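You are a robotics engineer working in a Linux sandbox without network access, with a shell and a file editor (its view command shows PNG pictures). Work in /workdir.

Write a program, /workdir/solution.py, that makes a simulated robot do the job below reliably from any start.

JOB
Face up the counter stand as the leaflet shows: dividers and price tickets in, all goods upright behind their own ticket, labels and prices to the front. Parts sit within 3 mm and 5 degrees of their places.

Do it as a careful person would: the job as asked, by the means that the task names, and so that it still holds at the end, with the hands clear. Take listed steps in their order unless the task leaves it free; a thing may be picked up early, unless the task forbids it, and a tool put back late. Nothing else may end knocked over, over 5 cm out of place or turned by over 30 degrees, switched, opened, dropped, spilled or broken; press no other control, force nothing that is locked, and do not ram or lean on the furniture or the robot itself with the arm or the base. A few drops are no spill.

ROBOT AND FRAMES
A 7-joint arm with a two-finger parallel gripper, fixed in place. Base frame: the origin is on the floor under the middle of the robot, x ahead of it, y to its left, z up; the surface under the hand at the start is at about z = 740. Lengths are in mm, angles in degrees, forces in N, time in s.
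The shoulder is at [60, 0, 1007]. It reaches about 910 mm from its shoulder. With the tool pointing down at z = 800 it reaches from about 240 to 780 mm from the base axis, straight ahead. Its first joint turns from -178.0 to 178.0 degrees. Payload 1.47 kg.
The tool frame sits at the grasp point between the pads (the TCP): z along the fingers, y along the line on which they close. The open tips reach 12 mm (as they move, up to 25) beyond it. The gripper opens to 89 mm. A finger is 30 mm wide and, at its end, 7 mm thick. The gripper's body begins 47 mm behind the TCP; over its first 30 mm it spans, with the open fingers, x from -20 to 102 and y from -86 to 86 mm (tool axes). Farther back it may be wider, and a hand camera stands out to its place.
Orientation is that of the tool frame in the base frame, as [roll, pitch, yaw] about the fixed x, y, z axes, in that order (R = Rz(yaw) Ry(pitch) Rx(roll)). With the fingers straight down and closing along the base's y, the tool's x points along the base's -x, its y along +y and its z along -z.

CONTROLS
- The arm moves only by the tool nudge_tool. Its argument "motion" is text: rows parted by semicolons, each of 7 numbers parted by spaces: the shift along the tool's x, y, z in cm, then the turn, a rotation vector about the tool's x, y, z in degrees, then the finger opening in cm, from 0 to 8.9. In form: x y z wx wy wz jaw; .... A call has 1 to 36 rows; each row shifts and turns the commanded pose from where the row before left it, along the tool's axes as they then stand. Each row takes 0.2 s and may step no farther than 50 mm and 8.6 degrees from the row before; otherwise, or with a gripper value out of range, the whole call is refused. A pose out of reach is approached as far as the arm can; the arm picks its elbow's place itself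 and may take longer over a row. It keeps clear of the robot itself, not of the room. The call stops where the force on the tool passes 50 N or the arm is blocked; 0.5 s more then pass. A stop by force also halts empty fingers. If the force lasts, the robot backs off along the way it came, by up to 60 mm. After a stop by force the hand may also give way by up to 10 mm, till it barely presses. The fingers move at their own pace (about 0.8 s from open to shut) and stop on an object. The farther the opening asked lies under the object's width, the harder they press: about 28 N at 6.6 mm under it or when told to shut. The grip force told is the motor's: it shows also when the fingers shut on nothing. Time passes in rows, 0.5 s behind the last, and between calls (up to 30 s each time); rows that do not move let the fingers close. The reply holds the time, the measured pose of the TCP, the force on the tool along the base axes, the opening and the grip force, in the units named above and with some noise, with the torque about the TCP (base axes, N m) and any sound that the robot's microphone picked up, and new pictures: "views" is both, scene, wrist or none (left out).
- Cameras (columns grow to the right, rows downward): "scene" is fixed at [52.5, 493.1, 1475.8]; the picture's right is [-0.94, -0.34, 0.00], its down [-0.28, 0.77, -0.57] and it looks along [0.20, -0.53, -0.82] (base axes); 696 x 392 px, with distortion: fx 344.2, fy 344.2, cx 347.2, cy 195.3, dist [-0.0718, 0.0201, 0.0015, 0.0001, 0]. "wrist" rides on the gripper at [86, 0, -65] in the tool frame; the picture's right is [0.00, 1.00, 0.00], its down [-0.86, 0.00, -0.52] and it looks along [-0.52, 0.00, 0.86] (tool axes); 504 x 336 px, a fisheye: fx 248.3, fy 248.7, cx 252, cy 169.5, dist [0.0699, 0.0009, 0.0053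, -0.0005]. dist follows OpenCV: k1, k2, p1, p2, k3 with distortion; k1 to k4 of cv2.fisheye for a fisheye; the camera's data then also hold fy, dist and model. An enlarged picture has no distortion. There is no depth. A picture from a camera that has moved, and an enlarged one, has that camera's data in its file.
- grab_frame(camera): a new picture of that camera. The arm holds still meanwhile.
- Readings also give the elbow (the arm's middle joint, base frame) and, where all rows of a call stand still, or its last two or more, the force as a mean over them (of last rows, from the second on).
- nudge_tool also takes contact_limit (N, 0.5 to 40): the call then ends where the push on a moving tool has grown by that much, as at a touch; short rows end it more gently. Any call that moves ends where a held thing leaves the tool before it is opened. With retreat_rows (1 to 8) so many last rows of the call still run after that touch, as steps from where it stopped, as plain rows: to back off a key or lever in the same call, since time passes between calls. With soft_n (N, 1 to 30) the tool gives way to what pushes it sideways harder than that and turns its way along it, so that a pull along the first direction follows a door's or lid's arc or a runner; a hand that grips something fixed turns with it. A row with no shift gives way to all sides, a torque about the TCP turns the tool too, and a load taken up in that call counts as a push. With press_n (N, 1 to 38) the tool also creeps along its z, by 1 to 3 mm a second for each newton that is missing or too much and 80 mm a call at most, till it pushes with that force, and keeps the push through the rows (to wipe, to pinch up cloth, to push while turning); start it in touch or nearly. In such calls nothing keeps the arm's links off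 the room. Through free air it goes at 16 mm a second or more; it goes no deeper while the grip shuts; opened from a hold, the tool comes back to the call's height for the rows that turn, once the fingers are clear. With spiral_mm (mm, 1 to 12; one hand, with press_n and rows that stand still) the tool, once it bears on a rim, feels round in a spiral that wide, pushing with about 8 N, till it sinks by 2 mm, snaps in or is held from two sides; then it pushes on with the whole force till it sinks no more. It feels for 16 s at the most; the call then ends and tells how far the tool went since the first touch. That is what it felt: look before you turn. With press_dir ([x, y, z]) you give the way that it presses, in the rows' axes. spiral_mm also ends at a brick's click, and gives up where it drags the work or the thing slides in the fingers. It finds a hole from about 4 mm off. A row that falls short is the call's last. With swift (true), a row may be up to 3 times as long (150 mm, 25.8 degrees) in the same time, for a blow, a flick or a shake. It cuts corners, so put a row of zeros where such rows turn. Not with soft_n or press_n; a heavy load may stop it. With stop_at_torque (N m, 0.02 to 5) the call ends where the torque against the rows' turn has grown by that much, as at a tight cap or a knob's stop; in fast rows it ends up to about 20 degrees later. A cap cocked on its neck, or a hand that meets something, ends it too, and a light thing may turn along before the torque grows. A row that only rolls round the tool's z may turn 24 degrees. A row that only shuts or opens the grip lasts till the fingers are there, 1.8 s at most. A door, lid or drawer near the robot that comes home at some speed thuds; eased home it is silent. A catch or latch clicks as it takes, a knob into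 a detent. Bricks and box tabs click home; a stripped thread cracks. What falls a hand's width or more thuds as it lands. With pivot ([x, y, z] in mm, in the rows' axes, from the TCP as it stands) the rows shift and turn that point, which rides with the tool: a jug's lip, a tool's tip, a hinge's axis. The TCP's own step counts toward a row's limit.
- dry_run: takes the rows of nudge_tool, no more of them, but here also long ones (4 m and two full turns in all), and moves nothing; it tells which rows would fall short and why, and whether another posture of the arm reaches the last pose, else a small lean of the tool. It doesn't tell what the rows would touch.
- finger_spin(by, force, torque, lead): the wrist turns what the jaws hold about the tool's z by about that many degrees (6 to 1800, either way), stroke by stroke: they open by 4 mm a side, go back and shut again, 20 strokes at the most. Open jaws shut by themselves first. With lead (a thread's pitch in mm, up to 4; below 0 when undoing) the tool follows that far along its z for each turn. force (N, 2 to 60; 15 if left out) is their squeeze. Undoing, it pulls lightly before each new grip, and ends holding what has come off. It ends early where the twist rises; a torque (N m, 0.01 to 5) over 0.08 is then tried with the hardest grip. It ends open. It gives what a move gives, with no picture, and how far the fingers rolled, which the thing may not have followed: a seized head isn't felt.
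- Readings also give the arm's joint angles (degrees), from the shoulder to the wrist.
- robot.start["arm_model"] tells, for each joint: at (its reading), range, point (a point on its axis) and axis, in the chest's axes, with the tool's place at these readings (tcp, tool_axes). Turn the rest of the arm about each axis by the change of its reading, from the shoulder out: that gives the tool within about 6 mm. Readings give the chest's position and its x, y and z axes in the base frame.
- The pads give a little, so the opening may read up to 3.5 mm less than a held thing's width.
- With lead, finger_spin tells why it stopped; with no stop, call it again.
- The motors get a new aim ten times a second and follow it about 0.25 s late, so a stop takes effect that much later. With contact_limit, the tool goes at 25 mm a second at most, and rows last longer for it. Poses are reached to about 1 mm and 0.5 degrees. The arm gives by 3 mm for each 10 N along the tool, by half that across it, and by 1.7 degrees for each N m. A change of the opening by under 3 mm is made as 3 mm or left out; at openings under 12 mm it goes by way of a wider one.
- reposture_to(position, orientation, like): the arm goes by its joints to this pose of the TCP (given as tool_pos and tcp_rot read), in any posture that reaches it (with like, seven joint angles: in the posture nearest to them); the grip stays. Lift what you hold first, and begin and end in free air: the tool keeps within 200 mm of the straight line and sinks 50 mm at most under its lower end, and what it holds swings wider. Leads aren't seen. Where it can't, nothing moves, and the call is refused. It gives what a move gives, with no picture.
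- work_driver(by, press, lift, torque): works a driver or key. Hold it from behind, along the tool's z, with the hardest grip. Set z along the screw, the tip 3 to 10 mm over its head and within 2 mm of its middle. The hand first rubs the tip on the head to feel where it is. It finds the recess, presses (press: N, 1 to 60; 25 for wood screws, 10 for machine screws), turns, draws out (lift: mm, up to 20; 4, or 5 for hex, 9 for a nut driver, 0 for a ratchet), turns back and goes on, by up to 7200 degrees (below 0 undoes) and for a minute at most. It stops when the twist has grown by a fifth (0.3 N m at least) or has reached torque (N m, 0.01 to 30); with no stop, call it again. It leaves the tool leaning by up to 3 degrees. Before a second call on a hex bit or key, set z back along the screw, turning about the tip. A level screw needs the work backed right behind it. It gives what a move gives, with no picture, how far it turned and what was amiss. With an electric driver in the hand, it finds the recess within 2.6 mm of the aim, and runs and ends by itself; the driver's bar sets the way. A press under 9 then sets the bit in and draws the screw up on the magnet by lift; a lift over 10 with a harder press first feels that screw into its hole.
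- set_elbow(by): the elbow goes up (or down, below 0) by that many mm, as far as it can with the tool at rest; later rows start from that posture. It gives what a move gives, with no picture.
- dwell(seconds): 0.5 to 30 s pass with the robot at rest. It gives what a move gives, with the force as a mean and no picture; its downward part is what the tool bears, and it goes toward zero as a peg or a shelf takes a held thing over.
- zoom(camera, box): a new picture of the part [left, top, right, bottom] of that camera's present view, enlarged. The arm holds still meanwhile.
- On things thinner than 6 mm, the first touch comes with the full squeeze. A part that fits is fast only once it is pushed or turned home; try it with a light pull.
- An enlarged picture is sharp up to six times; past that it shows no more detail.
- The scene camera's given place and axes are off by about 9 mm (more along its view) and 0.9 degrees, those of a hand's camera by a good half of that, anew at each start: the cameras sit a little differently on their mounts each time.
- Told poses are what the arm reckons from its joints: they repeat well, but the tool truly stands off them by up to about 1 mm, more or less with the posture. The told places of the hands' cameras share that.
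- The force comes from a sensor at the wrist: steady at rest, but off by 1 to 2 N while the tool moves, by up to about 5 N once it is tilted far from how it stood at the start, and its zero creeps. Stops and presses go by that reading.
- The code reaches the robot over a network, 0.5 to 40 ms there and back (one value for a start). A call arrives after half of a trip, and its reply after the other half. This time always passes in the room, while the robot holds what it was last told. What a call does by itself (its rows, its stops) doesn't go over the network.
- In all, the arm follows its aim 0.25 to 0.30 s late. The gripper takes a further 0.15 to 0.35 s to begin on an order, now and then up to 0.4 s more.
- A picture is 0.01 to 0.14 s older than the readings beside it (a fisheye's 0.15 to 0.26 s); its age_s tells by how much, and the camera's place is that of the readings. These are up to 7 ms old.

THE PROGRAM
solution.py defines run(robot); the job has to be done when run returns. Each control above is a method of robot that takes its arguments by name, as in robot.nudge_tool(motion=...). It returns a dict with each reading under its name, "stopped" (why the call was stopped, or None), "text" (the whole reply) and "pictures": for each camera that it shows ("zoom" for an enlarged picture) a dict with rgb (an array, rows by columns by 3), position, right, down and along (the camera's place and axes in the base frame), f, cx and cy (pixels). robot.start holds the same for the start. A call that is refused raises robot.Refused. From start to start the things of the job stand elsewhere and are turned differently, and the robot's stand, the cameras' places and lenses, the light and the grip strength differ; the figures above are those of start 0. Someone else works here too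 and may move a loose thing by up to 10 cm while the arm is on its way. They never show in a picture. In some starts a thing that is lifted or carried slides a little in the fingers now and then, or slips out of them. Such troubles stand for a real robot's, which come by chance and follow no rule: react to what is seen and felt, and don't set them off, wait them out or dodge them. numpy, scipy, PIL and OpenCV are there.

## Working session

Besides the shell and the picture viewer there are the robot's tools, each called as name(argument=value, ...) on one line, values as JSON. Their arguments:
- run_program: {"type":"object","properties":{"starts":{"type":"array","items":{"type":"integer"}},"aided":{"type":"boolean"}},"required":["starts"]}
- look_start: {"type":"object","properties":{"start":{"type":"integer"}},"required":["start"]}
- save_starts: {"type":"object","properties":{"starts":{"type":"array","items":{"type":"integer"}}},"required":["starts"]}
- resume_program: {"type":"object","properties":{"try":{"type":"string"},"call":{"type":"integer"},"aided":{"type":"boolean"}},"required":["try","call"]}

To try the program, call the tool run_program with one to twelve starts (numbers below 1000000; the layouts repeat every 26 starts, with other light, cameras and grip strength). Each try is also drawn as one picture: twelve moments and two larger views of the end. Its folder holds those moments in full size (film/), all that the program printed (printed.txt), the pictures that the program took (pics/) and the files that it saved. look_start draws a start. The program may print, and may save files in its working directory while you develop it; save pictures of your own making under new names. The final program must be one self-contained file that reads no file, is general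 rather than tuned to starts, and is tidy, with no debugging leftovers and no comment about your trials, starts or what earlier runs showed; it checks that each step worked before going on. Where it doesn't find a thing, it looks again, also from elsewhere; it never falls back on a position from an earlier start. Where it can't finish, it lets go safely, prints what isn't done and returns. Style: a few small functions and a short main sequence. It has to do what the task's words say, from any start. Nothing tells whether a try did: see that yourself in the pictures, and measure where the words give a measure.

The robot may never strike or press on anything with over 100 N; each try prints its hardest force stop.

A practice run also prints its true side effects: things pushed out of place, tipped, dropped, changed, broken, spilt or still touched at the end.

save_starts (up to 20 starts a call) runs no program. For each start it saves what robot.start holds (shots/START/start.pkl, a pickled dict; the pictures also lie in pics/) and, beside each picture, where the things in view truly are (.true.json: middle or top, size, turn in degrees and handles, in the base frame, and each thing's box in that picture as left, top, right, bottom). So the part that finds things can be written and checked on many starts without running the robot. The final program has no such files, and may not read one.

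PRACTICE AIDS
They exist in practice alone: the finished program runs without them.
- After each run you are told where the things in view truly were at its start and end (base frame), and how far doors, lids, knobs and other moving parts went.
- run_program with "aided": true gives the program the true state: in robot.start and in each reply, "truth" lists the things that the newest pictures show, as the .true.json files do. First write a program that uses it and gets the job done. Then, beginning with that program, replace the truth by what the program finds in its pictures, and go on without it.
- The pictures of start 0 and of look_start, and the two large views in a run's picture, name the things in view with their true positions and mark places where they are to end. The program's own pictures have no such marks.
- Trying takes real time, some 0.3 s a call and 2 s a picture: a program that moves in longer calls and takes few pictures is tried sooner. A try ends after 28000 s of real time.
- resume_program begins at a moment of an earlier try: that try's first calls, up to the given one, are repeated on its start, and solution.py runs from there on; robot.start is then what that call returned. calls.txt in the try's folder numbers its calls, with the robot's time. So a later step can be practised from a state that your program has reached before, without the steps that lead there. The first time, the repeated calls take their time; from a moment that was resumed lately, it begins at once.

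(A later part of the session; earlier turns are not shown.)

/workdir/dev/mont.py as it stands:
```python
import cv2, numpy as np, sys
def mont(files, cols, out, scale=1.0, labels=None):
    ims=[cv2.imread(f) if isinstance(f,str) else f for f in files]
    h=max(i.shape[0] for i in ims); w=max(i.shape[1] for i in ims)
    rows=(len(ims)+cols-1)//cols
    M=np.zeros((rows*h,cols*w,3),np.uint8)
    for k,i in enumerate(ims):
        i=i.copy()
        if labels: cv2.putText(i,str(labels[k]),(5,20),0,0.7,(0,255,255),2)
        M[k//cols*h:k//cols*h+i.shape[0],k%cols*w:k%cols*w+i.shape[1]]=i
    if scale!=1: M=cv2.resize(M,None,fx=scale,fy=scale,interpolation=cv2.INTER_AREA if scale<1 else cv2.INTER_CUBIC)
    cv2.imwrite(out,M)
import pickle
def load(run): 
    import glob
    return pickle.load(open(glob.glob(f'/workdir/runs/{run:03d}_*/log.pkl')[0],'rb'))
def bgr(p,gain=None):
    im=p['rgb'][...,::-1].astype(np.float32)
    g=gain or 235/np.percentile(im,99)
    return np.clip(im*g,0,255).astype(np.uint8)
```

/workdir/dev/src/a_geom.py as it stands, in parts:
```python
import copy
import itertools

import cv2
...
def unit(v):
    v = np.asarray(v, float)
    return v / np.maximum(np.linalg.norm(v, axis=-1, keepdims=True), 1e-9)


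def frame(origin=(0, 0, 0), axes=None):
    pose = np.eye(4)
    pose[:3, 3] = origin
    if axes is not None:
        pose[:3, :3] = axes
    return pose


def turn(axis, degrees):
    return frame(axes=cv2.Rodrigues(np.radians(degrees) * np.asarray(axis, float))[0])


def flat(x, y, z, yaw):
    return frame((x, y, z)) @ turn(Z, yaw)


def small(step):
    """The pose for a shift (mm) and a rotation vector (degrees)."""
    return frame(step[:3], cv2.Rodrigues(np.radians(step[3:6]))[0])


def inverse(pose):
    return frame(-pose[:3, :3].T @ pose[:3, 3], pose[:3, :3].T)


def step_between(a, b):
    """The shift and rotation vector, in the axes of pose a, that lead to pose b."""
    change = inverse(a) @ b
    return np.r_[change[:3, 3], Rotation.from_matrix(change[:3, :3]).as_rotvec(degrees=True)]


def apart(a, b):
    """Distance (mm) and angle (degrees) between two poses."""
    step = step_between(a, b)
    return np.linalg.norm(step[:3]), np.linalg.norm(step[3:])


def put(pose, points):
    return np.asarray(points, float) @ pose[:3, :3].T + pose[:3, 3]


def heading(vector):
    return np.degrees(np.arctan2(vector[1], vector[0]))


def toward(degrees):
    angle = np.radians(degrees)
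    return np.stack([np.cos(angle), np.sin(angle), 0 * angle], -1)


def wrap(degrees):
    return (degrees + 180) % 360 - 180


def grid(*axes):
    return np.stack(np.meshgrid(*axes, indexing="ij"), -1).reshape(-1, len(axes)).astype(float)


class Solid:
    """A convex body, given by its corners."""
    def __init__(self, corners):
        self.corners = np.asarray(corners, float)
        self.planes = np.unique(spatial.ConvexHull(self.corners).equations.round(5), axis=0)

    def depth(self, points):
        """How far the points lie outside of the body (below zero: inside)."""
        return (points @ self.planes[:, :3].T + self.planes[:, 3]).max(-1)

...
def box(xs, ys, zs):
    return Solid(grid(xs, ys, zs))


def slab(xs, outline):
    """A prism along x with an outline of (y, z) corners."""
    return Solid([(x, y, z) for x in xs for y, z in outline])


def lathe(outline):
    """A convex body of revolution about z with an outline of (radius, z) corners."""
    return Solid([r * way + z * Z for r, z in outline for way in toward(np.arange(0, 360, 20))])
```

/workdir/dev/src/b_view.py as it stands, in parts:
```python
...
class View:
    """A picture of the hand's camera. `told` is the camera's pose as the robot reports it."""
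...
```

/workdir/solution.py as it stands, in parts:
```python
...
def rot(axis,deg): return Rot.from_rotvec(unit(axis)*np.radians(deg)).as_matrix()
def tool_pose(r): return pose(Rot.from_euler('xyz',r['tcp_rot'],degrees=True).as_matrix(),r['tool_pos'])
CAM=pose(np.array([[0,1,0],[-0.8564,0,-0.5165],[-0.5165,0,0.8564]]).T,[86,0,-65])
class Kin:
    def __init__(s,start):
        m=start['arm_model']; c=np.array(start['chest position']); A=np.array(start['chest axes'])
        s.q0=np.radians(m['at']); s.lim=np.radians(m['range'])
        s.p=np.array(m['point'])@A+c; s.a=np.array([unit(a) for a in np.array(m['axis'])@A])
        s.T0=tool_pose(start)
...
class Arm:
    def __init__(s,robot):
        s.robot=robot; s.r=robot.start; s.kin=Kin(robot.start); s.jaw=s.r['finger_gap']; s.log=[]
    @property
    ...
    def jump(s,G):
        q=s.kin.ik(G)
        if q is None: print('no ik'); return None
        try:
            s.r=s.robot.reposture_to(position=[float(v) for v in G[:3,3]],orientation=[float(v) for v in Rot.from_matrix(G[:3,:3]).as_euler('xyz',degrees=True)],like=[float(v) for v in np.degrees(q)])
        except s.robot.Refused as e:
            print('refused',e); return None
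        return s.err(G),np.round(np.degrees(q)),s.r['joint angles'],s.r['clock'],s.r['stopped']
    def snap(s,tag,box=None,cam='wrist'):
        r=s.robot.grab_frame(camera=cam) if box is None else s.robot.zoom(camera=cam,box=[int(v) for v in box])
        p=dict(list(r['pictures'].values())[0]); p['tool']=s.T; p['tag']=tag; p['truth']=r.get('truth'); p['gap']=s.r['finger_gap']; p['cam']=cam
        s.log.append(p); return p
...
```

View /workdir/dev/a.png

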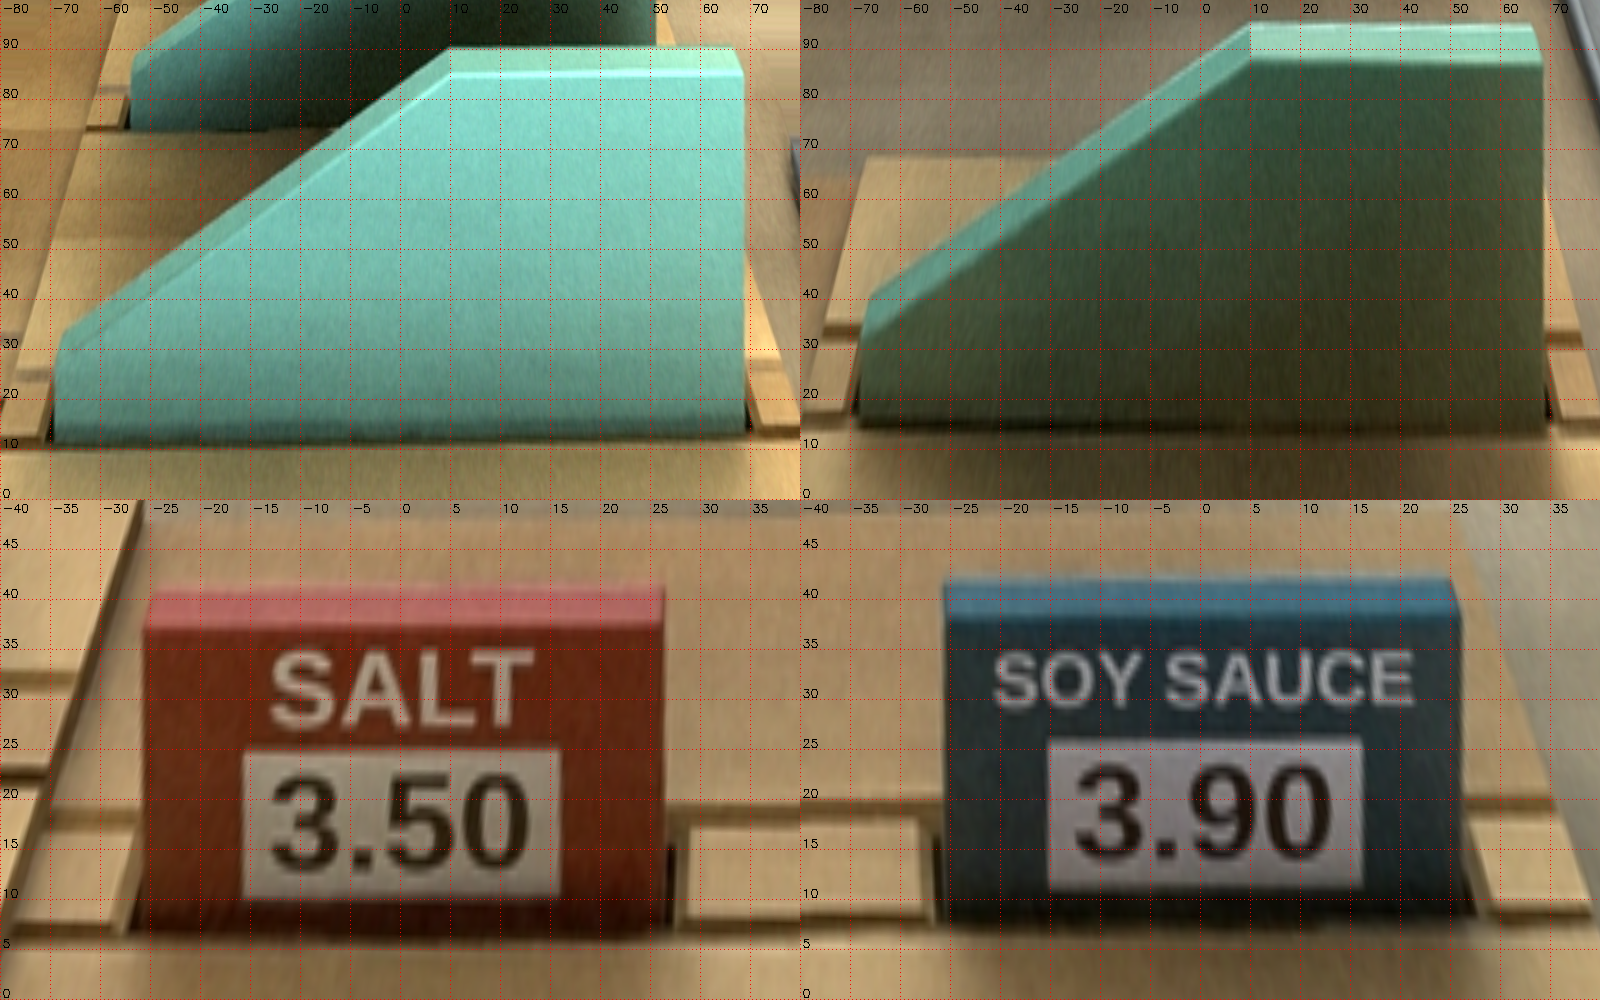

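```bash
cd /workdir/dev; python3 - <<'E'
s=open('src/a_geom.py').read()
s=s.replace('''        self.corners = np.asarray(corners, float)
        self.planes = np.unique(spatial.ConvexHull(self.corners).equations.round(5), axis=0)
''','''        hull = spatial.ConvexHull(np.asarray(corners, float))
        self.triangles = hull.points[hull.simplices]
        self.planes = np.unique(hull.equations.round(5), axis=0)

    def skin(self, spacing):
        """Points spread over the surface."""
        points = []
        for corners in self.triangles:
            steps = int(np.ptp(corners, axis=0).max() / spacing * 1.5) + 1
            mix = grid(range(steps + 1), range(steps + 1)) / steps
            points.append(np.c_[mix, 1 - mix.sum(1)][mix.sum(1) < 1.001] @ corners)
        points = np.concatenate([self.triangles.reshape(-1, 3)] + points)
        return points[np.unique((points / spacing).round(), axis=0, return_index=True)[1]]
''')
s=s.replace('''def put(pose, points):
    return np.asarray(points, float) @ pose[:3, :3].T + pose[:3, 3]
''','''def put(pose, points):
    """Points given in a pose's axes, in the axes that the pose is given in."""
    return np.asarray(points, float) @ pose[:3, :3].T + pose[:3, 3]


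def put_each(poses, points):
    return points @ poses[:, :3, :3].transpose(0, 2, 1) + poses[:, None, :3, 3]
''')
s=s.replace("import copy\nimport itertools\n","import functools\nimport itertools\n")
s+='''

def clearance(points, bodies):
    """For each set of points, its least distance (up to 40 mm) from the (pose, solids) bodies."""
    least = np.full(points.shape[:-1], 40.0)
    for pose, solids in bodies:
        local = put(inverse(pose), points)
        corners = np.concatenate([solid.triangles.reshape(-1, 3) for solid in solids])
        near = ((local > corners.min(0) - 40) & (local < corners.max(0) + 40)).all(-1)
        for solid in solids if near.any() else ():
            least[near] = np.minimum(least[near], solid.depth(local[near]))
    return least.min(-1)
'''
open('src/a_geom.py','w').write(s)
E
cat > src/d_arm.py <<'E'
# ---------------------------------------------------------------- the arm

OPEN = 89.0
HAND_BODY = [Solid(np.r_[grid((-22, 22), (-53, 53), [-47]), grid((-36, 36), (-53, 53), (-90, -150))]),
             box((-62, -30), (-25, 25), (-133, -82)),
             lathe([(50, -150), (50, -300)]),
             Solid(np.r_[grid((77, 102), (-15, 15), [-52]), grid((75, 118), (-15, 15), (-75, -110))]),
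             box((30, 90), (-6, 6), (-150, -95))]


class Trouble(Exception):
    """A step did not work out; the job goes on from a new look at things."""


def tip_reach(gap):
    """How far the finger tips reach beyond the TCP at this opening."""
    return np.sqrt(55 ** 2 - (gap / 2 - 10) ** 2) - 29.8


@functools.cache
def fingers(gap):
    """The fingers and their links at an opening, in the tool's axes."""
    pad, tip = gap / 2, tip_reach(gap)
    elbow = (53 + 0.4 * gap, -36 - 0.0042 * gap ** 2)
    outlines = [(15.5, [(pad, tip), (pad + 7, tip), (pad + 7, tip - 40), (pad, tip - 40)]),
                (12, [(pad + 7, tip - 8), (pad + 14, tip - 8), (pad + 17, tip - 55), (pad + 3, tip - 55)]),
                (15, [(pad + 17, tip - 44), elbow, (elbow[0], elbow[1] - 14), (20, -60), (pad + 3, tip - 44)])]
    return [slab((-half, half), [(side * y, z) for y, z in outline]) for half, outline in outlines for side in (1, -1)]


@functools.cache
def hand_points(gap):
    return np.concatenate([s.skin(7) for s in fingers(gap)] + [s.skin(16) for s in HAND_BODY])


def hand_pose(position, camera_side, lean=0.0):
    """The fingers point down, the camera is toward the heading `camera_side`, and the hand leans that way."""
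    return flat(*position, camera_side) @ turn(X, 180) @ turn(Y, -lean)


class Kinematics:
    """Forward and inverse kinematics for many postures at once; angles in degrees."""

    def __init__(self, start):
        model, chest = start["arm_model"], np.array(start["chest axes"])
        self.rest, self.limits = np.array(model["at"]), np.array(model["range"])
        self.points = np.array(model["point"]) @ chest + start["chest position"]
        self.axes = unit(np.array(model["axis"]) @ chest)
        self.tool = measured_pose(start)
        self.shoulder = self.points[1]

    def forward(self, joints):
        """The tool's poses, and a point on each joint's axis with its direction."""
        pose = np.tile(np.eye(4), (len(joints), 1, 1))
        points, axes = [], []
        for point, axis, angle in zip(self.points, self.axes, np.radians(joints - self.rest).T):
            points.append(pose[:, :3, :3] @ point + pose[:, :3, 3])
            axes.append(pose[:, :3, :3] @ axis)
            link = np.tile(np.eye(4), (len(joints), 1, 1))
            link[:, :3, :3] = Rotation.from_rotvec(np.outer(angle, axis)).as_matrix()
            link[:, :3, 3] = point - link[:, :3, :3] @ point
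            pose = pose @ link
        return pose @ self.tool, np.stack(points, 1), np.stack(axes, 1)

    def solve(self, goals, near=None):
        """Elbow-up postures for the goals (reached from `near`, if given), and which of them are usable."""
        goals = np.asarray(goals).reshape(-1, 4, 4)
        joints = np.tile([0.0, 10, 0, 100, 0, 70, 0], (len(goals), 1))
        joints[:, 0] = heading((goals[:, :3, 3] - self.shoulder).T)
        joints[:, 6] = wrap(joints[:, 0] - heading(goals[:, :3, 1].T) - 90)
        if near is not None:
            joints[:] = near
        for count in range(36):
            poses, points, axes = self.forward(joints)
            twist = Rotation.from_matrix(goals[:, :3, :3] @ poses[:, :3, :3].transpose(0, 2, 1)).as_rotvec()
            miss = np.c_[(goals[:, :3, 3] - poses[:, :3, 3]) / 300, twist]
            slopes = np.concatenate([np.cross(axes, poses[:, None, :3, 3] - points) / 300, axes], 2)
            liking = np.zeros_like(joints)
            if near is None and count < 30:
                liking[:, 2] = -0.25 * joints[:, 2]
                liking[:, 6] = -2.0 * (count > 8) * (joints[:, 6] - np.clip(joints[:, 6], -150, 150))
            wanted = miss - np.einsum("nji,nj->ni", slopes, np.radians(liking))
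            gain = np.linalg.solve(slopes.transpose(0, 2, 1) @ slopes + 1e-3 * np.eye(6), wanted[..., None])
            step = liking + np.degrees(slopes @ gain)[..., 0]
            joints += step * np.minimum(1, 25 / (np.abs(step).max(1, keepdims=True) + 1e-9))
            joints[:, 3] = np.maximum(joints[:, 3], 30)
            if near is None:
                joints[:, 6] = wrap(joints[:, 6])
        free = ((joints > self.limits[:, 0] + 3) & (joints < self.limits[:, 1] - 3)).all(1)
        return joints, free & (np.abs(miss).max(1) < 2e-3) & (joints[:, 3] > 36) & (np.abs(joints[:, 5]) > 12)


def strain(joints):
    """How awkward postures are: a swung-out elbow, a stretched arm, or a wrist near its stops."""
    return (np.abs(joints[:, 2]) / 30 + np.maximum(np.abs(joints[:, 6]) - 150, 0) / 15
            + np.maximum(55 - joints[:, 3], 0) / 12 + np.maximum(joints[:, 3] - 155, 0) / 10
            + np.maximum(30 - joints[:, 5], 0) / 10 + np.maximum(np.abs(joints[:, 4]) - 90, 0) / 30)


def measured_pose(reading):
    return frame(reading["tool_pos"], Rotation.from_euler("xyz", reading["tcp_rot"], degrees=True).as_matrix())


class Arm:
    """Moves the tool and takes pictures."""

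    def __init__(self, robot):
        self.robot, self.reading = robot, robot.start
        self.kinematics = Kinematics(robot.start)
        self.aim = measured_pose(robot.start)
        self.jaw = OPEN
        self.mount = np.eye(4)
        self.wide = View(robot.start["pictures"]["wrist"], self.mount, self.gap)

    @property
    def pose(self):
        return measured_pose(self.reading)

    @property
    def gap(self):
        return round(self.reading["finger_gap"])

    @property
    def joints(self):
        return np.array(self.reading["joint angles"])

    @property
    def force(self):
        return np.array(self.reading["wrist_force"])

    def send(self, steps, **options):
        """Run steps (mm and degrees, in the tool's axes), then let the arm come to rest."""
        steps = list(steps) + [np.zeros(6)] * 2
        for first in range(0, len(steps), 36):
            rows = [np.r_[step[:3] / 10, step[3:], self.jaw / 10] for step in steps[first:first + 36]]
            motion = "; ".join(" ".join(f"{value:.4f}" for value in row) for row in rows)
            self.reading = self.robot.nudge_tool(motion=motion, **options)
            if self.reading["stopped"]:
                self.aim = self.pose
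                return False
        return True

    def glide(self, goal, stride=25.0, **options):
        """Go straight to a pose, `stride` mm a row. Returns whether nothing stopped the move."""
        distance, angle = apart(self.aim, self.pose)
        start = self.aim if distance < 1.5 and angle < 0.8 else self.pose
        whole = step_between(start, goal)
        count = int(max(np.linalg.norm(whole[:3]) / stride, np.linalg.norm(whole[3:]) / 6)) + 1
        stations = [small(whole * k / count) for k in range(count + 1)]
        self.aim = goal
        return self.send([step_between(a, b) for a, b in itertools.pairwise(stations)], **options)

    def set_jaw(self, opening):
        self.jaw = float(np.clip(opening, 0, OPEN))
        self.send([np.zeros(6)] * (3 + int(abs(self.jaw - self.gap) / 25)))

    def swing(self, joints):
        """Go by the joints to a posture, in legs short enough to be taken directly."""
        start = self.joints
        legs = int(np.abs(joints - start)[[0, 1, 2, 3, 4, 5]].max() / 50) + 1
        for posture in np.linspace(start, joints, legs + 1)[1:]:
            goal = self.kinematics.forward(posture[None])[0][0]
            try:
                self.reading = self.robot.reposture_to(
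                    position=goal[:3, 3].tolist(), like=posture.tolist(),
                    orientation=Rotation.from_matrix(goal[:3, :3]).as_euler("xyz", degrees=True).tolist())
            except self.robot.Refused as refusal:
                raise Trouble(f"the arm refused a move: {refusal}")
            self.aim = self.pose
            if self.reading["stopped"]:
                raise Trouble(f"a move was stopped: {self.reading['stopped']}")
        self.send([])

    def snap(self, points=None):
        """A picture of the whole view, or an enlarged one of the part that holds these points."""
        if points is None:
            return View(self.robot.grab_frame(camera="wrist")["pictures"]["wrist"], self.mount, self.gap)
        pixels = self.wide.pixels(points, self.pose @ CAMERA @ self.mount)
        size = np.array(self.wide.rgb.shape[1::-1])
        low, high = np.clip(pixels.min(0) - 6, 0, size - 40), np.clip(pixels.max(0) + 6, 40, size)
        corners = np.r_[low, np.maximum(high, low + 40)].astype(int).tolist()
        return View(self.robot.zoom(camera="wrist", box=corners)["pictures"]["zoom"], self.mount, self.gap)
E
cat > rec.py <<'E'
import pickle, time, traceback
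class Rec:
    """development wrapper: records pictures and truth"""
    def __init__(s,robot):
        s.r=robot; s.start=robot.start; s.Refused=robot.Refused; s.log=[]; s.last=robot.start; s.tag=''; s.n=0; s.truth={}; s.t0=time.time()
        s.note(robot.start)
    def note(s,r):
        if 'finger_gap' in r: s.last=r
        tr=r.get('truth')
        if tr is not None: tr=tr['things'] if isinstance(tr,dict) else tr; s.tr=tr
        for k,p in r.get('pictures',{}).items():
            p=dict(p); p.update(tag=s.tag,truth=tr,gap=s.last['finger_gap'],cam=k,call=s.n,clock=s.last['clock']); s.log.append(p)
    def __getattr__(s,name):
        f=getattr(s.r,name)
        def call(**kw):
            r=f(**kw); s.n+=1; s.note(r); return r
        return call
    def save(s):
        import cv2
        for p in s.log:
            if 'rgb' in p: p['jpg']=cv2.imencode('.png',p.pop('rgb'))[1]
        pickle.dump(s.log,open('log.pkl','wb'))
E
cat >> mont.py <<'E'
def load(run):
    import glob
    L=pickle.load(open(glob.glob(f'/workdir/runs/{run:03d}_*/log.pkl')[0],'rb'))
    for p in L:
        if 'jpg' in p: p['rgb']=cv2.imdecode(p.pop('jpg'),1)
    return L
E
cat > x5.py <<'E'
def run(robot):
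    robot=Rec(robot); arm=Arm(robot); k=arm.kinematics
    side=-1 if arm.joints[6]>0 else 1
    for az in (75,40,5,-30):
        G=hand_pose(k.shoulder*[1,1,0]+toward(az)*370+Z*1110,az+180-side*30,-8)
        q,ok=k.solve(G)
        arm.swing(q[0]); robot.tag='survey'; arm.snap()
        if az==40: print(ok,q.round(),arm.joints,arm.reading['clock'])
    robot.save()
E
cat src/*.py rec.py x5.py > ../solution.py; df -h /workdir | tail -1
```

```text
/dev/vda        252G  1.6G   80G   2% /
```

run_program(starts=[2,3], aided=true)

```text
start 2: the program ran to its end; ended at 16 s after 12 calls; force stops 0; side effects: none; picture: runs/011_start2/film.png
truly, at the start (base frame, mm): counter stand middle [512.0, 554.0, 802.0], turned 31.0 degrees; lane divider middle [268.0, 431.0, 787.0], turned 45.0 degrees; lane divider middle [293.0, 456.0, 787.0], turned 45.0 degrees; lane divider middle [319.0, 482.0, 787.0], turned 45.0 degrees; soy sauce price ticket middle [450.0, 342.0, 764.0], turned -45.0 degrees; small soy sauce bottle middle [156.0, 651.0, 767.0], turned 45.0 degrees; small soy sauce bottle middle [674.0, 274.0, 819.0], turned 123.0 degrees; vinegar price ticket middle [356.0, 351.0, 764.0], turned -45.0 degrees; small vinegar bottle middle [223.0, 725.0, 819.0], turned -120.0 degrees; small vinegar bottle middle [597.0, 210.0, 767.0], turned -137.0 degrees; sugar price ticket middle [408.0, 299.0, 764.0], turned -45.0 degrees; small sugar jar middle [282.0, 665.0, 795.0], turned 15.0 degrees; small sugar jar middle [617.0, 335.0, 795.0], turned 173.0 degrees; salt price ticket middle [398.0, 394.0, 764.0], turned -45.0 degrees; small salt jar middle [163.0, 784.0, 795.0], turned 85.0 degrees; small salt jar middle [731.0, 212.0,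 795.0], turned -102.0 degrees
truly, at the end (base frame, mm): counter stand middle [512.0, 554.0, 802.0], turned 31.0 degrees; lane divider middle [268.0, 431.0, 787.0], turned 45.0 degrees; lane divider middle [293.0, 456.0, 787.0], turned 45.0 degrees; lane divider middle [319.0, 482.0, 787.0], turned 45.0 degrees; soy sauce price ticket middle [450.0, 342.0, 764.0], turned -45.0 degrees; small soy sauce bottle middle [156.0, 651.0, 767.0], turned 45.0 degrees; small soy sauce bottle middle [674.0, 274.0, 819.0], turned 123.0 degrees; vinegar price ticket middle [356.0, 351.0, 764.0], turned -45.0 degrees; small vinegar bottle middle [223.0, 725.0, 819.0], turned -120.0 degrees; small vinegar bottle middle [597.0, 210.0, 767.0], turned -137.0 degrees; sugar price ticket middle [408.0, 299.0, 764.0], turned -45.0 degrees; small sugar jar middle [282.0, 665.0, 795.0], turned 15.0 degrees; small sugar jar middle [617.0, 335.0, 795.0], turned 173.0 degrees; salt price ticket middle [398.0, 394.0, 764.0], turned -45.0 degrees; small salt jar middle [163.0, 784.0, 795.0], turned 85.0 degrees; small salt jar middle [731.0, 212.0, 795.0], turned -102.0 degrees
[ True] [[  41.  -14.   -3.  107.    3.   94. -152.]] [  40.5  -14.4   -2.4  107.4    3.    94.  -151.7] 8.3

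start 3: the program ran to its end; ended at 10 s after 12 calls; force stops 0; side effects: none; picture: runs/011_start3/film.png
truly, at the start (base frame, mm): counter stand middle [317.0, 503.0, 802.0], turned -40.0 degrees; lane divider middle [94.0, 413.0, 787.0], turned 42.0 degrees; lane divider middle [121.0, 437.0, 787.0], turned 42.0 degrees; lane divider middle [148.0, 461.0, 787.0], turned 42.0 degrees; soy sauce price ticket middle [272.0, 314.0, 764.0], turned -48.0 degrees; small soy sauce bottle middle [-21.0, 615.0, 767.0], turned 45.0 degrees; small soy sauce bottle middle [491.0, 244.0, 819.0], turned 125.0 degrees; vinegar price ticket middle [178.0, 329.0, 764.0], turned -48.0 degrees; small vinegar bottle middle [46.0, 689.0, 819.0], turned -120.0 degrees; small vinegar bottle middle [417.0, 177.0, 767.0], turned -135.0 degrees; sugar price ticket middle [227.0, 274.0, 764.0], turned -48.0 degrees; small sugar jar middle [105.0, 630.0, 795.0], turned 15.0 degrees; small sugar jar middle [432.0, 303.0, 795.0], turned 175.0 degrees; salt price ticket middle [222.0, 369.0, 764.0], turned -48.0 degrees; small salt jar middle [-13.0, 749.0, 795.0], turned 85.0 degrees; small salt jar middle [551.0, 185.0, 795.0], turned -100.0 degrees
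truly, at the end (base frame, mm): counter stand middle [317.0, 503.0, 802.0], turned -40.0 degrees; lane divider middle [94.0, 413.0, 787.0], turned 42.0 degrees; lane divider middle [121.0, 437.0, 787.0], turned 42.0 degrees; lane divider middle [148.0, 461.0, 787.0], turned 42.0 degrees; soy sauce price ticket middle [272.0, 314.0, 764.0], turned -48.0 degrees; small soy sauce bottle middle [-21.0, 615.0, 767.0], turned 45.0 degrees; small soy sauce bottle middle [491.0, 244.0, 819.0], turned 125.0 degrees; vinegar price ticket middle [178.0, 329.0, 764.0], turned -48.0 degrees; small vinegar bottle middle [46.0, 689.0, 819.0], turned -120.0 degrees; small vinegar bottle middle [417.0, 177.0, 767.0], turned -135.0 degrees; sugar price ticket middle [227.0, 274.0, 764.0], turned -48.0 degrees; small sugar jar middle [105.0, 630.0, 795.0], turned 15.0 degrees; small sugar jar middle [432.0, 303.0, 795.0], turned 175.0 degrees; salt price ticket middle [222.0, 369.0, 764.0], turned -48.0 degrees; small salt jar middle [-13.0, 749.0, 795.0], turned 85.0 degrees; small salt jar middle [551.0, 185.0, 795.0], turned -100.0 degrees
[ True] [[  41.  -14.   -3.  107.    3.   94. -152.]] [  40.9  -14.2   -2.8  107.1    2.9   94.2 -151.7] 5.1
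```

```bash
cd /workdir; ls; ls dev dev/src; cat dev/src/a_geom.py; cat dev/src/b_view.py
```

```text
dev
pics
runs
shots
solution.py
start0
dev:
a.png
b.png
base.py
dl.py
m1.py
m2.py
m3.py
m_scene0.png
m_wrist0.png
m_wrist1.png
mont.py
rec.py
src
tab.py
x1.py
x2.py
x3.py
x4.py
x5.py

dev/src:
a_geom.py
b_view.py
d_arm.py
import functools
import itertools

import cv2
import numpy as np
from scipy import ndimage, optimize, spatial
from scipy.spatial.transform import Rotation

# ---------------------------------------------------------------- geometry

X, Y, Z = np.eye(3)


def unit(v):
    v = np.asarray(v, float)
    return v / np.maximum(np.linalg.norm(v, axis=-1, keepdims=True), 1e-9)


def frame(origin=(0, 0, 0), axes=None):
    pose = np.eye(4)
    pose[:3, 3] = origin
    if axes is not None:
        pose[:3, :3] = axes
    return pose


def turn(axis, degrees):
    return frame(axes=cv2.Rodrigues(np.radians(degrees) * np.asarray(axis, float))[0])


def flat(x, y, z, yaw):
    return frame((x, y, z)) @ turn(Z, yaw)


def small(step):
    """The pose for a shift (mm) and a rotation vector (degrees)."""
    return frame(step[:3], cv2.Rodrigues(np.radians(step[3:6]))[0])


def inverse(pose):
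    return frame(-pose[:3, :3].T @ pose[:3, 3], pose[:3, :3].T)


def step_between(a, b):
    """The shift and rotation vector, in the axes of pose a, that lead to pose b."""
    change = inverse(a) @ b
    return np.r_[change[:3, 3], Rotation.from_matrix(change[:3, :3]).as_rotvec(degrees=True)]


def apart(a, b):
    """Distance (mm) and angle (degrees) between two poses."""
    step = step_between(a, b)
    return np.linalg.norm(step[:3]), np.linalg.norm(step[3:])


def put(pose, points):
    """Points given in a pose's axes, in the axes that the pose is given in."""
    return np.asarray(points, float) @ pose[:3, :3].T + pose[:3, 3]


def put_each(poses, points):
    return points @ poses[:, :3, :3].transpose(0, 2, 1) + poses[:, None, :3, 3]


def heading(vector):
    return np.degrees(np.arctan2(vector[1], vector[0]))


def toward(degrees):
    angle = np.radians(degrees)
    return np.stack([np.cos(angle), np.sin(angle), 0 * angle], -1)


def wrap(degrees):
    return (degrees + 180) % 360 - 180


def grid(*axes):
    return np.stack(np.meshgrid(*axes, indexing="ij"), -1).reshape(-1, len(axes)).astype(float)


class Solid:
    """A convex body, given by its corners."""

    def __init__(self, corners):
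        hull = spatial.ConvexHull(np.asarray(corners, float))
        self.triangles = hull.points[hull.simplices]
        self.planes = np.unique(hull.equations.round(5), axis=0)

    def skin(self, spacing):
        """Points spread over the surface."""
        points = []
        for corners in self.triangles:
            steps = int(np.ptp(corners, axis=0).max() / spacing * 1.5) + 1
            mix = grid(range(steps + 1), range(steps + 1)) / steps
            points.append(np.c_[mix, 1 - mix.sum(1)][mix.sum(1) < 1.001] @ corners)
        points = np.concatenate([self.triangles.reshape(-1, 3)] + points)
        return points[np.unique((points / spacing).round(), axis=0, return_index=True)[1]]

    def depth(self, points):
        """How far the points lie outside of the body (below zero: inside)."""
        return (points @ self.planes[:, :3].T + self.planes[:, 3]).max(-1)

    def hides(self, points, eye, grow):
        """Whether the body, grown by a margin, stands between each point and the eye."""
        start = points @ self.planes[:, :3].T + self.planes[:, 3] - grow
        end = self.planes[:, :3] @ eye + self.planes[:, 3] - grow
        cross = start / np.where(np.abs(start - end) < 1e-9, 1e-9, start - end)
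        enter = np.where((start > 0) & (end <= 0), cross, 0).max(1)
        leave = np.where((start <= 0) & (end > 0), cross, 1).min(1)
        return (enter < leave) & ~((start > 0) & (end > 0)).any(1)


def box(xs, ys, zs):
    return Solid(grid(xs, ys, zs))


def slab(xs, outline):
    """A prism along x with an outline of (y, z) corners."""
    return Solid([(x, y, z) for x in xs for y, z in outline])


def lathe(outline):
    """A convex body of revolution about z with an outline of (radius, z) corners."""
    return Solid([r * way + z * Z for r, z in outline for way in toward(np.arange(0, 360, 20))])


def clearance(points, bodies):
    """For each set of points, its least distance (up to 40 mm) from the (pose, solids) bodies."""
    least = np.full(points.shape[:-1], 40.0)
    for pose, solids in bodies:
        local = put(inverse(pose), points)
        corners = np.concatenate([solid.triangles.reshape(-1, 3) for solid in solids])
        near = ((local > corners.min(0) - 40) & (local < corners.max(0) + 40)).all(-1)
        for solid in solids if near.any() else ():
            least[near] = np.minimum(least[near], solid.depth(local[near]))
    return least.min(-1)
# ---------------------------------------------------------------- pictures

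CAMERA = frame((86.2, -0.2, -64.4), np.c_[Y, unit((-0.8558, 0, -0.5173)), unit((-0.5173, 0, 0.8558))])


class View:
    """A picture of the hand's camera. `told` is the camera's pose as the robot reports it."""

    def __init__(self, picture, mount, gap):
        self.rgb = picture["rgb"].astype(np.float32)
        self.log = np.log(cv2.GaussianBlur(self.rgb, (0, 0), 0.7) + 0.06 * self.rgb.mean() + 1)
        self.f = np.array([picture["f"], picture.get("fy", picture["f"])])
        self.centre = np.array([picture["cx"], picture["cy"]])
        self.dist = picture.get("dist")
        axes = Rotation.from_matrix(np.c_[picture["right"], picture["down"], picture["along"]])
        self.told = frame(picture["position"], axes.as_matrix())
        self.tool = self.told @ inverse(CAMERA)
        self.camera = self.told @ mount
        self.gap = gap

    @property
    def eye(self):
        return self.camera[:3, 3]

    def pixels(self, points, camera=None):
        local = put(inverse(self.camera if camera is None else camera), points)
        if self.dist is None:
            return local[..., :2] / np.maximum(local[..., 2:], 1e-3) * self.f + self.centre
        radius = np.linalg.norm(local[..., :2], axis=-1, keepdims=True) + 1e-9
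        angle = np.minimum(np.arctan2(radius, local[..., 2:]), 1.6)
        bent = angle * np.polyval([*self.dist[::-1], 1], angle ** 2)
        return local[..., :2] / radius * bent * self.f + self.centre

    def inside(self, pixels, border=2):
        size = np.array(self.rgb.shape[1::-1])
        return ((pixels >= border) & (pixels <= size - 1 - border)).all(-1)

    def px_per_mm(self, points):
        return self.f[0] / np.linalg.norm(points - self.eye, axis=-1)


def sample(image, pixels):
    """The image's values at an array of pixel positions."""
    rows = pixels.reshape(-1, 2).astype(np.float32)
    padded = np.zeros((-(-len(rows) // 1024) * 1024 or 1024, 2), np.float32)
    padded[:len(rows)] = rows
    values = cv2.remap(image, padded.reshape(-1, 1024, 2), None, cv2.INTER_LINEAR,
                       borderMode=cv2.BORDER_REPLICATE)
    return values.reshape(len(padded), -1)[:len(rows)].reshape(pixels.shape[:-1] + image.shape[2:])


def hidden(points, eye, bodies, grow):
    """Which points are out of sight behind any of the (pose, solids) bodies."""
    near = points + unit(eye - points) * 0.7
    out = np.zeros(len(points), bool)
    for pose, solids in bodies:
        back = inverse(pose)
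        local, local_eye = put(back, near), put(back, eye)
        for solid in solids:
            out |= solid.hides(local, local_eye, grow)
    return out


# ---------------------------------------------------------------- fitting models to edges
# An edge point is a row of 12 numbers: its place, the edge's direction, a direction across the edge,
# and how the colour changes that way (zeros where any change will do).

ANY, LIGHTER, DARKER = np.zeros(3), np.ones(3), -np.ones(3)


def edge(a, b, across=Z, change=ANY, spacing=5.0):
    a, b = np.asarray(a, float), np.asarray(b, float)
    count = max(1, int(np.linalg.norm(b - a) / spacing))
    points = a + np.outer((np.arange(count) + 0.5) / count, b - a)
    return np.c_[points, np.tile(np.r_[unit(b - a), across, unit(change)], (count, 1))]


def mirrored(edges):
    return np.r_[edges, edges * np.r_[np.tile([-1, 1, 1], 3), np.ones(3)]]


def match_edges(view, pose, edges, reach):
    """Look across each edge, up to `reach` mm, for the picture's edge.

    Returns the pixels found, the normals in the picture and a weight from 0 to 1 for each."""
    points = put(pose, edges[:, :3])
    pixels = view.pixels(points)
    along = unit(view.pixels(put(pose, edges[:, :3] + 0.2 * edges[:, 3:6])) - pixels)
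    normal = along[:, ::-1] * (1, -1)
    across = view.pixels(put(pose, edges[:, :3] + 0.2 * edges[:, 6:9])) - pixels
    normal *= np.where((normal * across).sum(1) < 0, -1, 1)[:, None]
    span = np.maximum(reach * view.px_per_mm(points), 2.0)
    half = int(min(np.ceil(span.max()), 40)) + 2
    stride = np.maximum(span / (half - 2), 1.0)
    offsets = np.arange(-half, half + 1) * stride[:, None]
    line = pixels[:, None] + offsets[..., None] * normal[:, None]
    profile = np.mean([sample(view.log, line + k * along[:, None]) for k in (-3, -1, 1, 3)], 0)
    slope = profile[:, 2:] - profile[:, :-2]
    signed = (slope * edges[:, None, 9:12]).sum(2)
    strength = np.where(edges[:, 9:12].any(1)[:, None], signed, np.linalg.norm(slope, axis=2))
    before, here, after = strength[:, :-2], strength[:, 1:-1], strength[:, 2:]
    offsets = offsets[:, 2:-2]
    valid = (here >= before) & (here > after) & (here > 0.04) & (np.abs(offsets) <= span[:, None] + 0.5)
    merit = np.where(valid, np.sqrt(np.abs(here)) * (1 - 0.5 * (offsets / (span[:, None] + 0.5)) ** 2), 0)
    best = np.arange(len(edges)), merit.argmax(1)
    curve = np.minimum(before[best] + after[best] - 2 * here[best], -1e-6)
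    shift = offsets[best] + stride * np.clip(0.5 * (before[best] - after[best]) / curve, -0.5, 0.5)
    found = pixels + shift[:, None] * normal
    weight = np.clip(here[best] / 0.2, 0, 1) * valid[best] * view.inside(found, 4)
    return found, normal, weight


def settle(misses, weight, state, spread, scale):
    """Robust least squares on misses(state) in mm; `spread` says how far from zero each unknown may be."""
    miss = misses(state)
    slopes = np.stack([(misses(state + 0.01 * d) - miss) / 0.01 for d in np.eye(len(state))], 1)
    trust = min(1.0, 150 / max(weight.sum(), 1)) / 0.3 ** 2
    step = np.zeros(len(state))
    for _ in range(5):
        pull = trust * weight / (1 + ((miss + slopes @ step) / scale) ** 2)
        normal = slopes.T @ (slopes * pull[:, None]) + np.diag(spread ** -2.0)
        step = -np.linalg.solve(normal, slopes.T @ (pull * miss) + state / spread ** 2)
    return state + step
```

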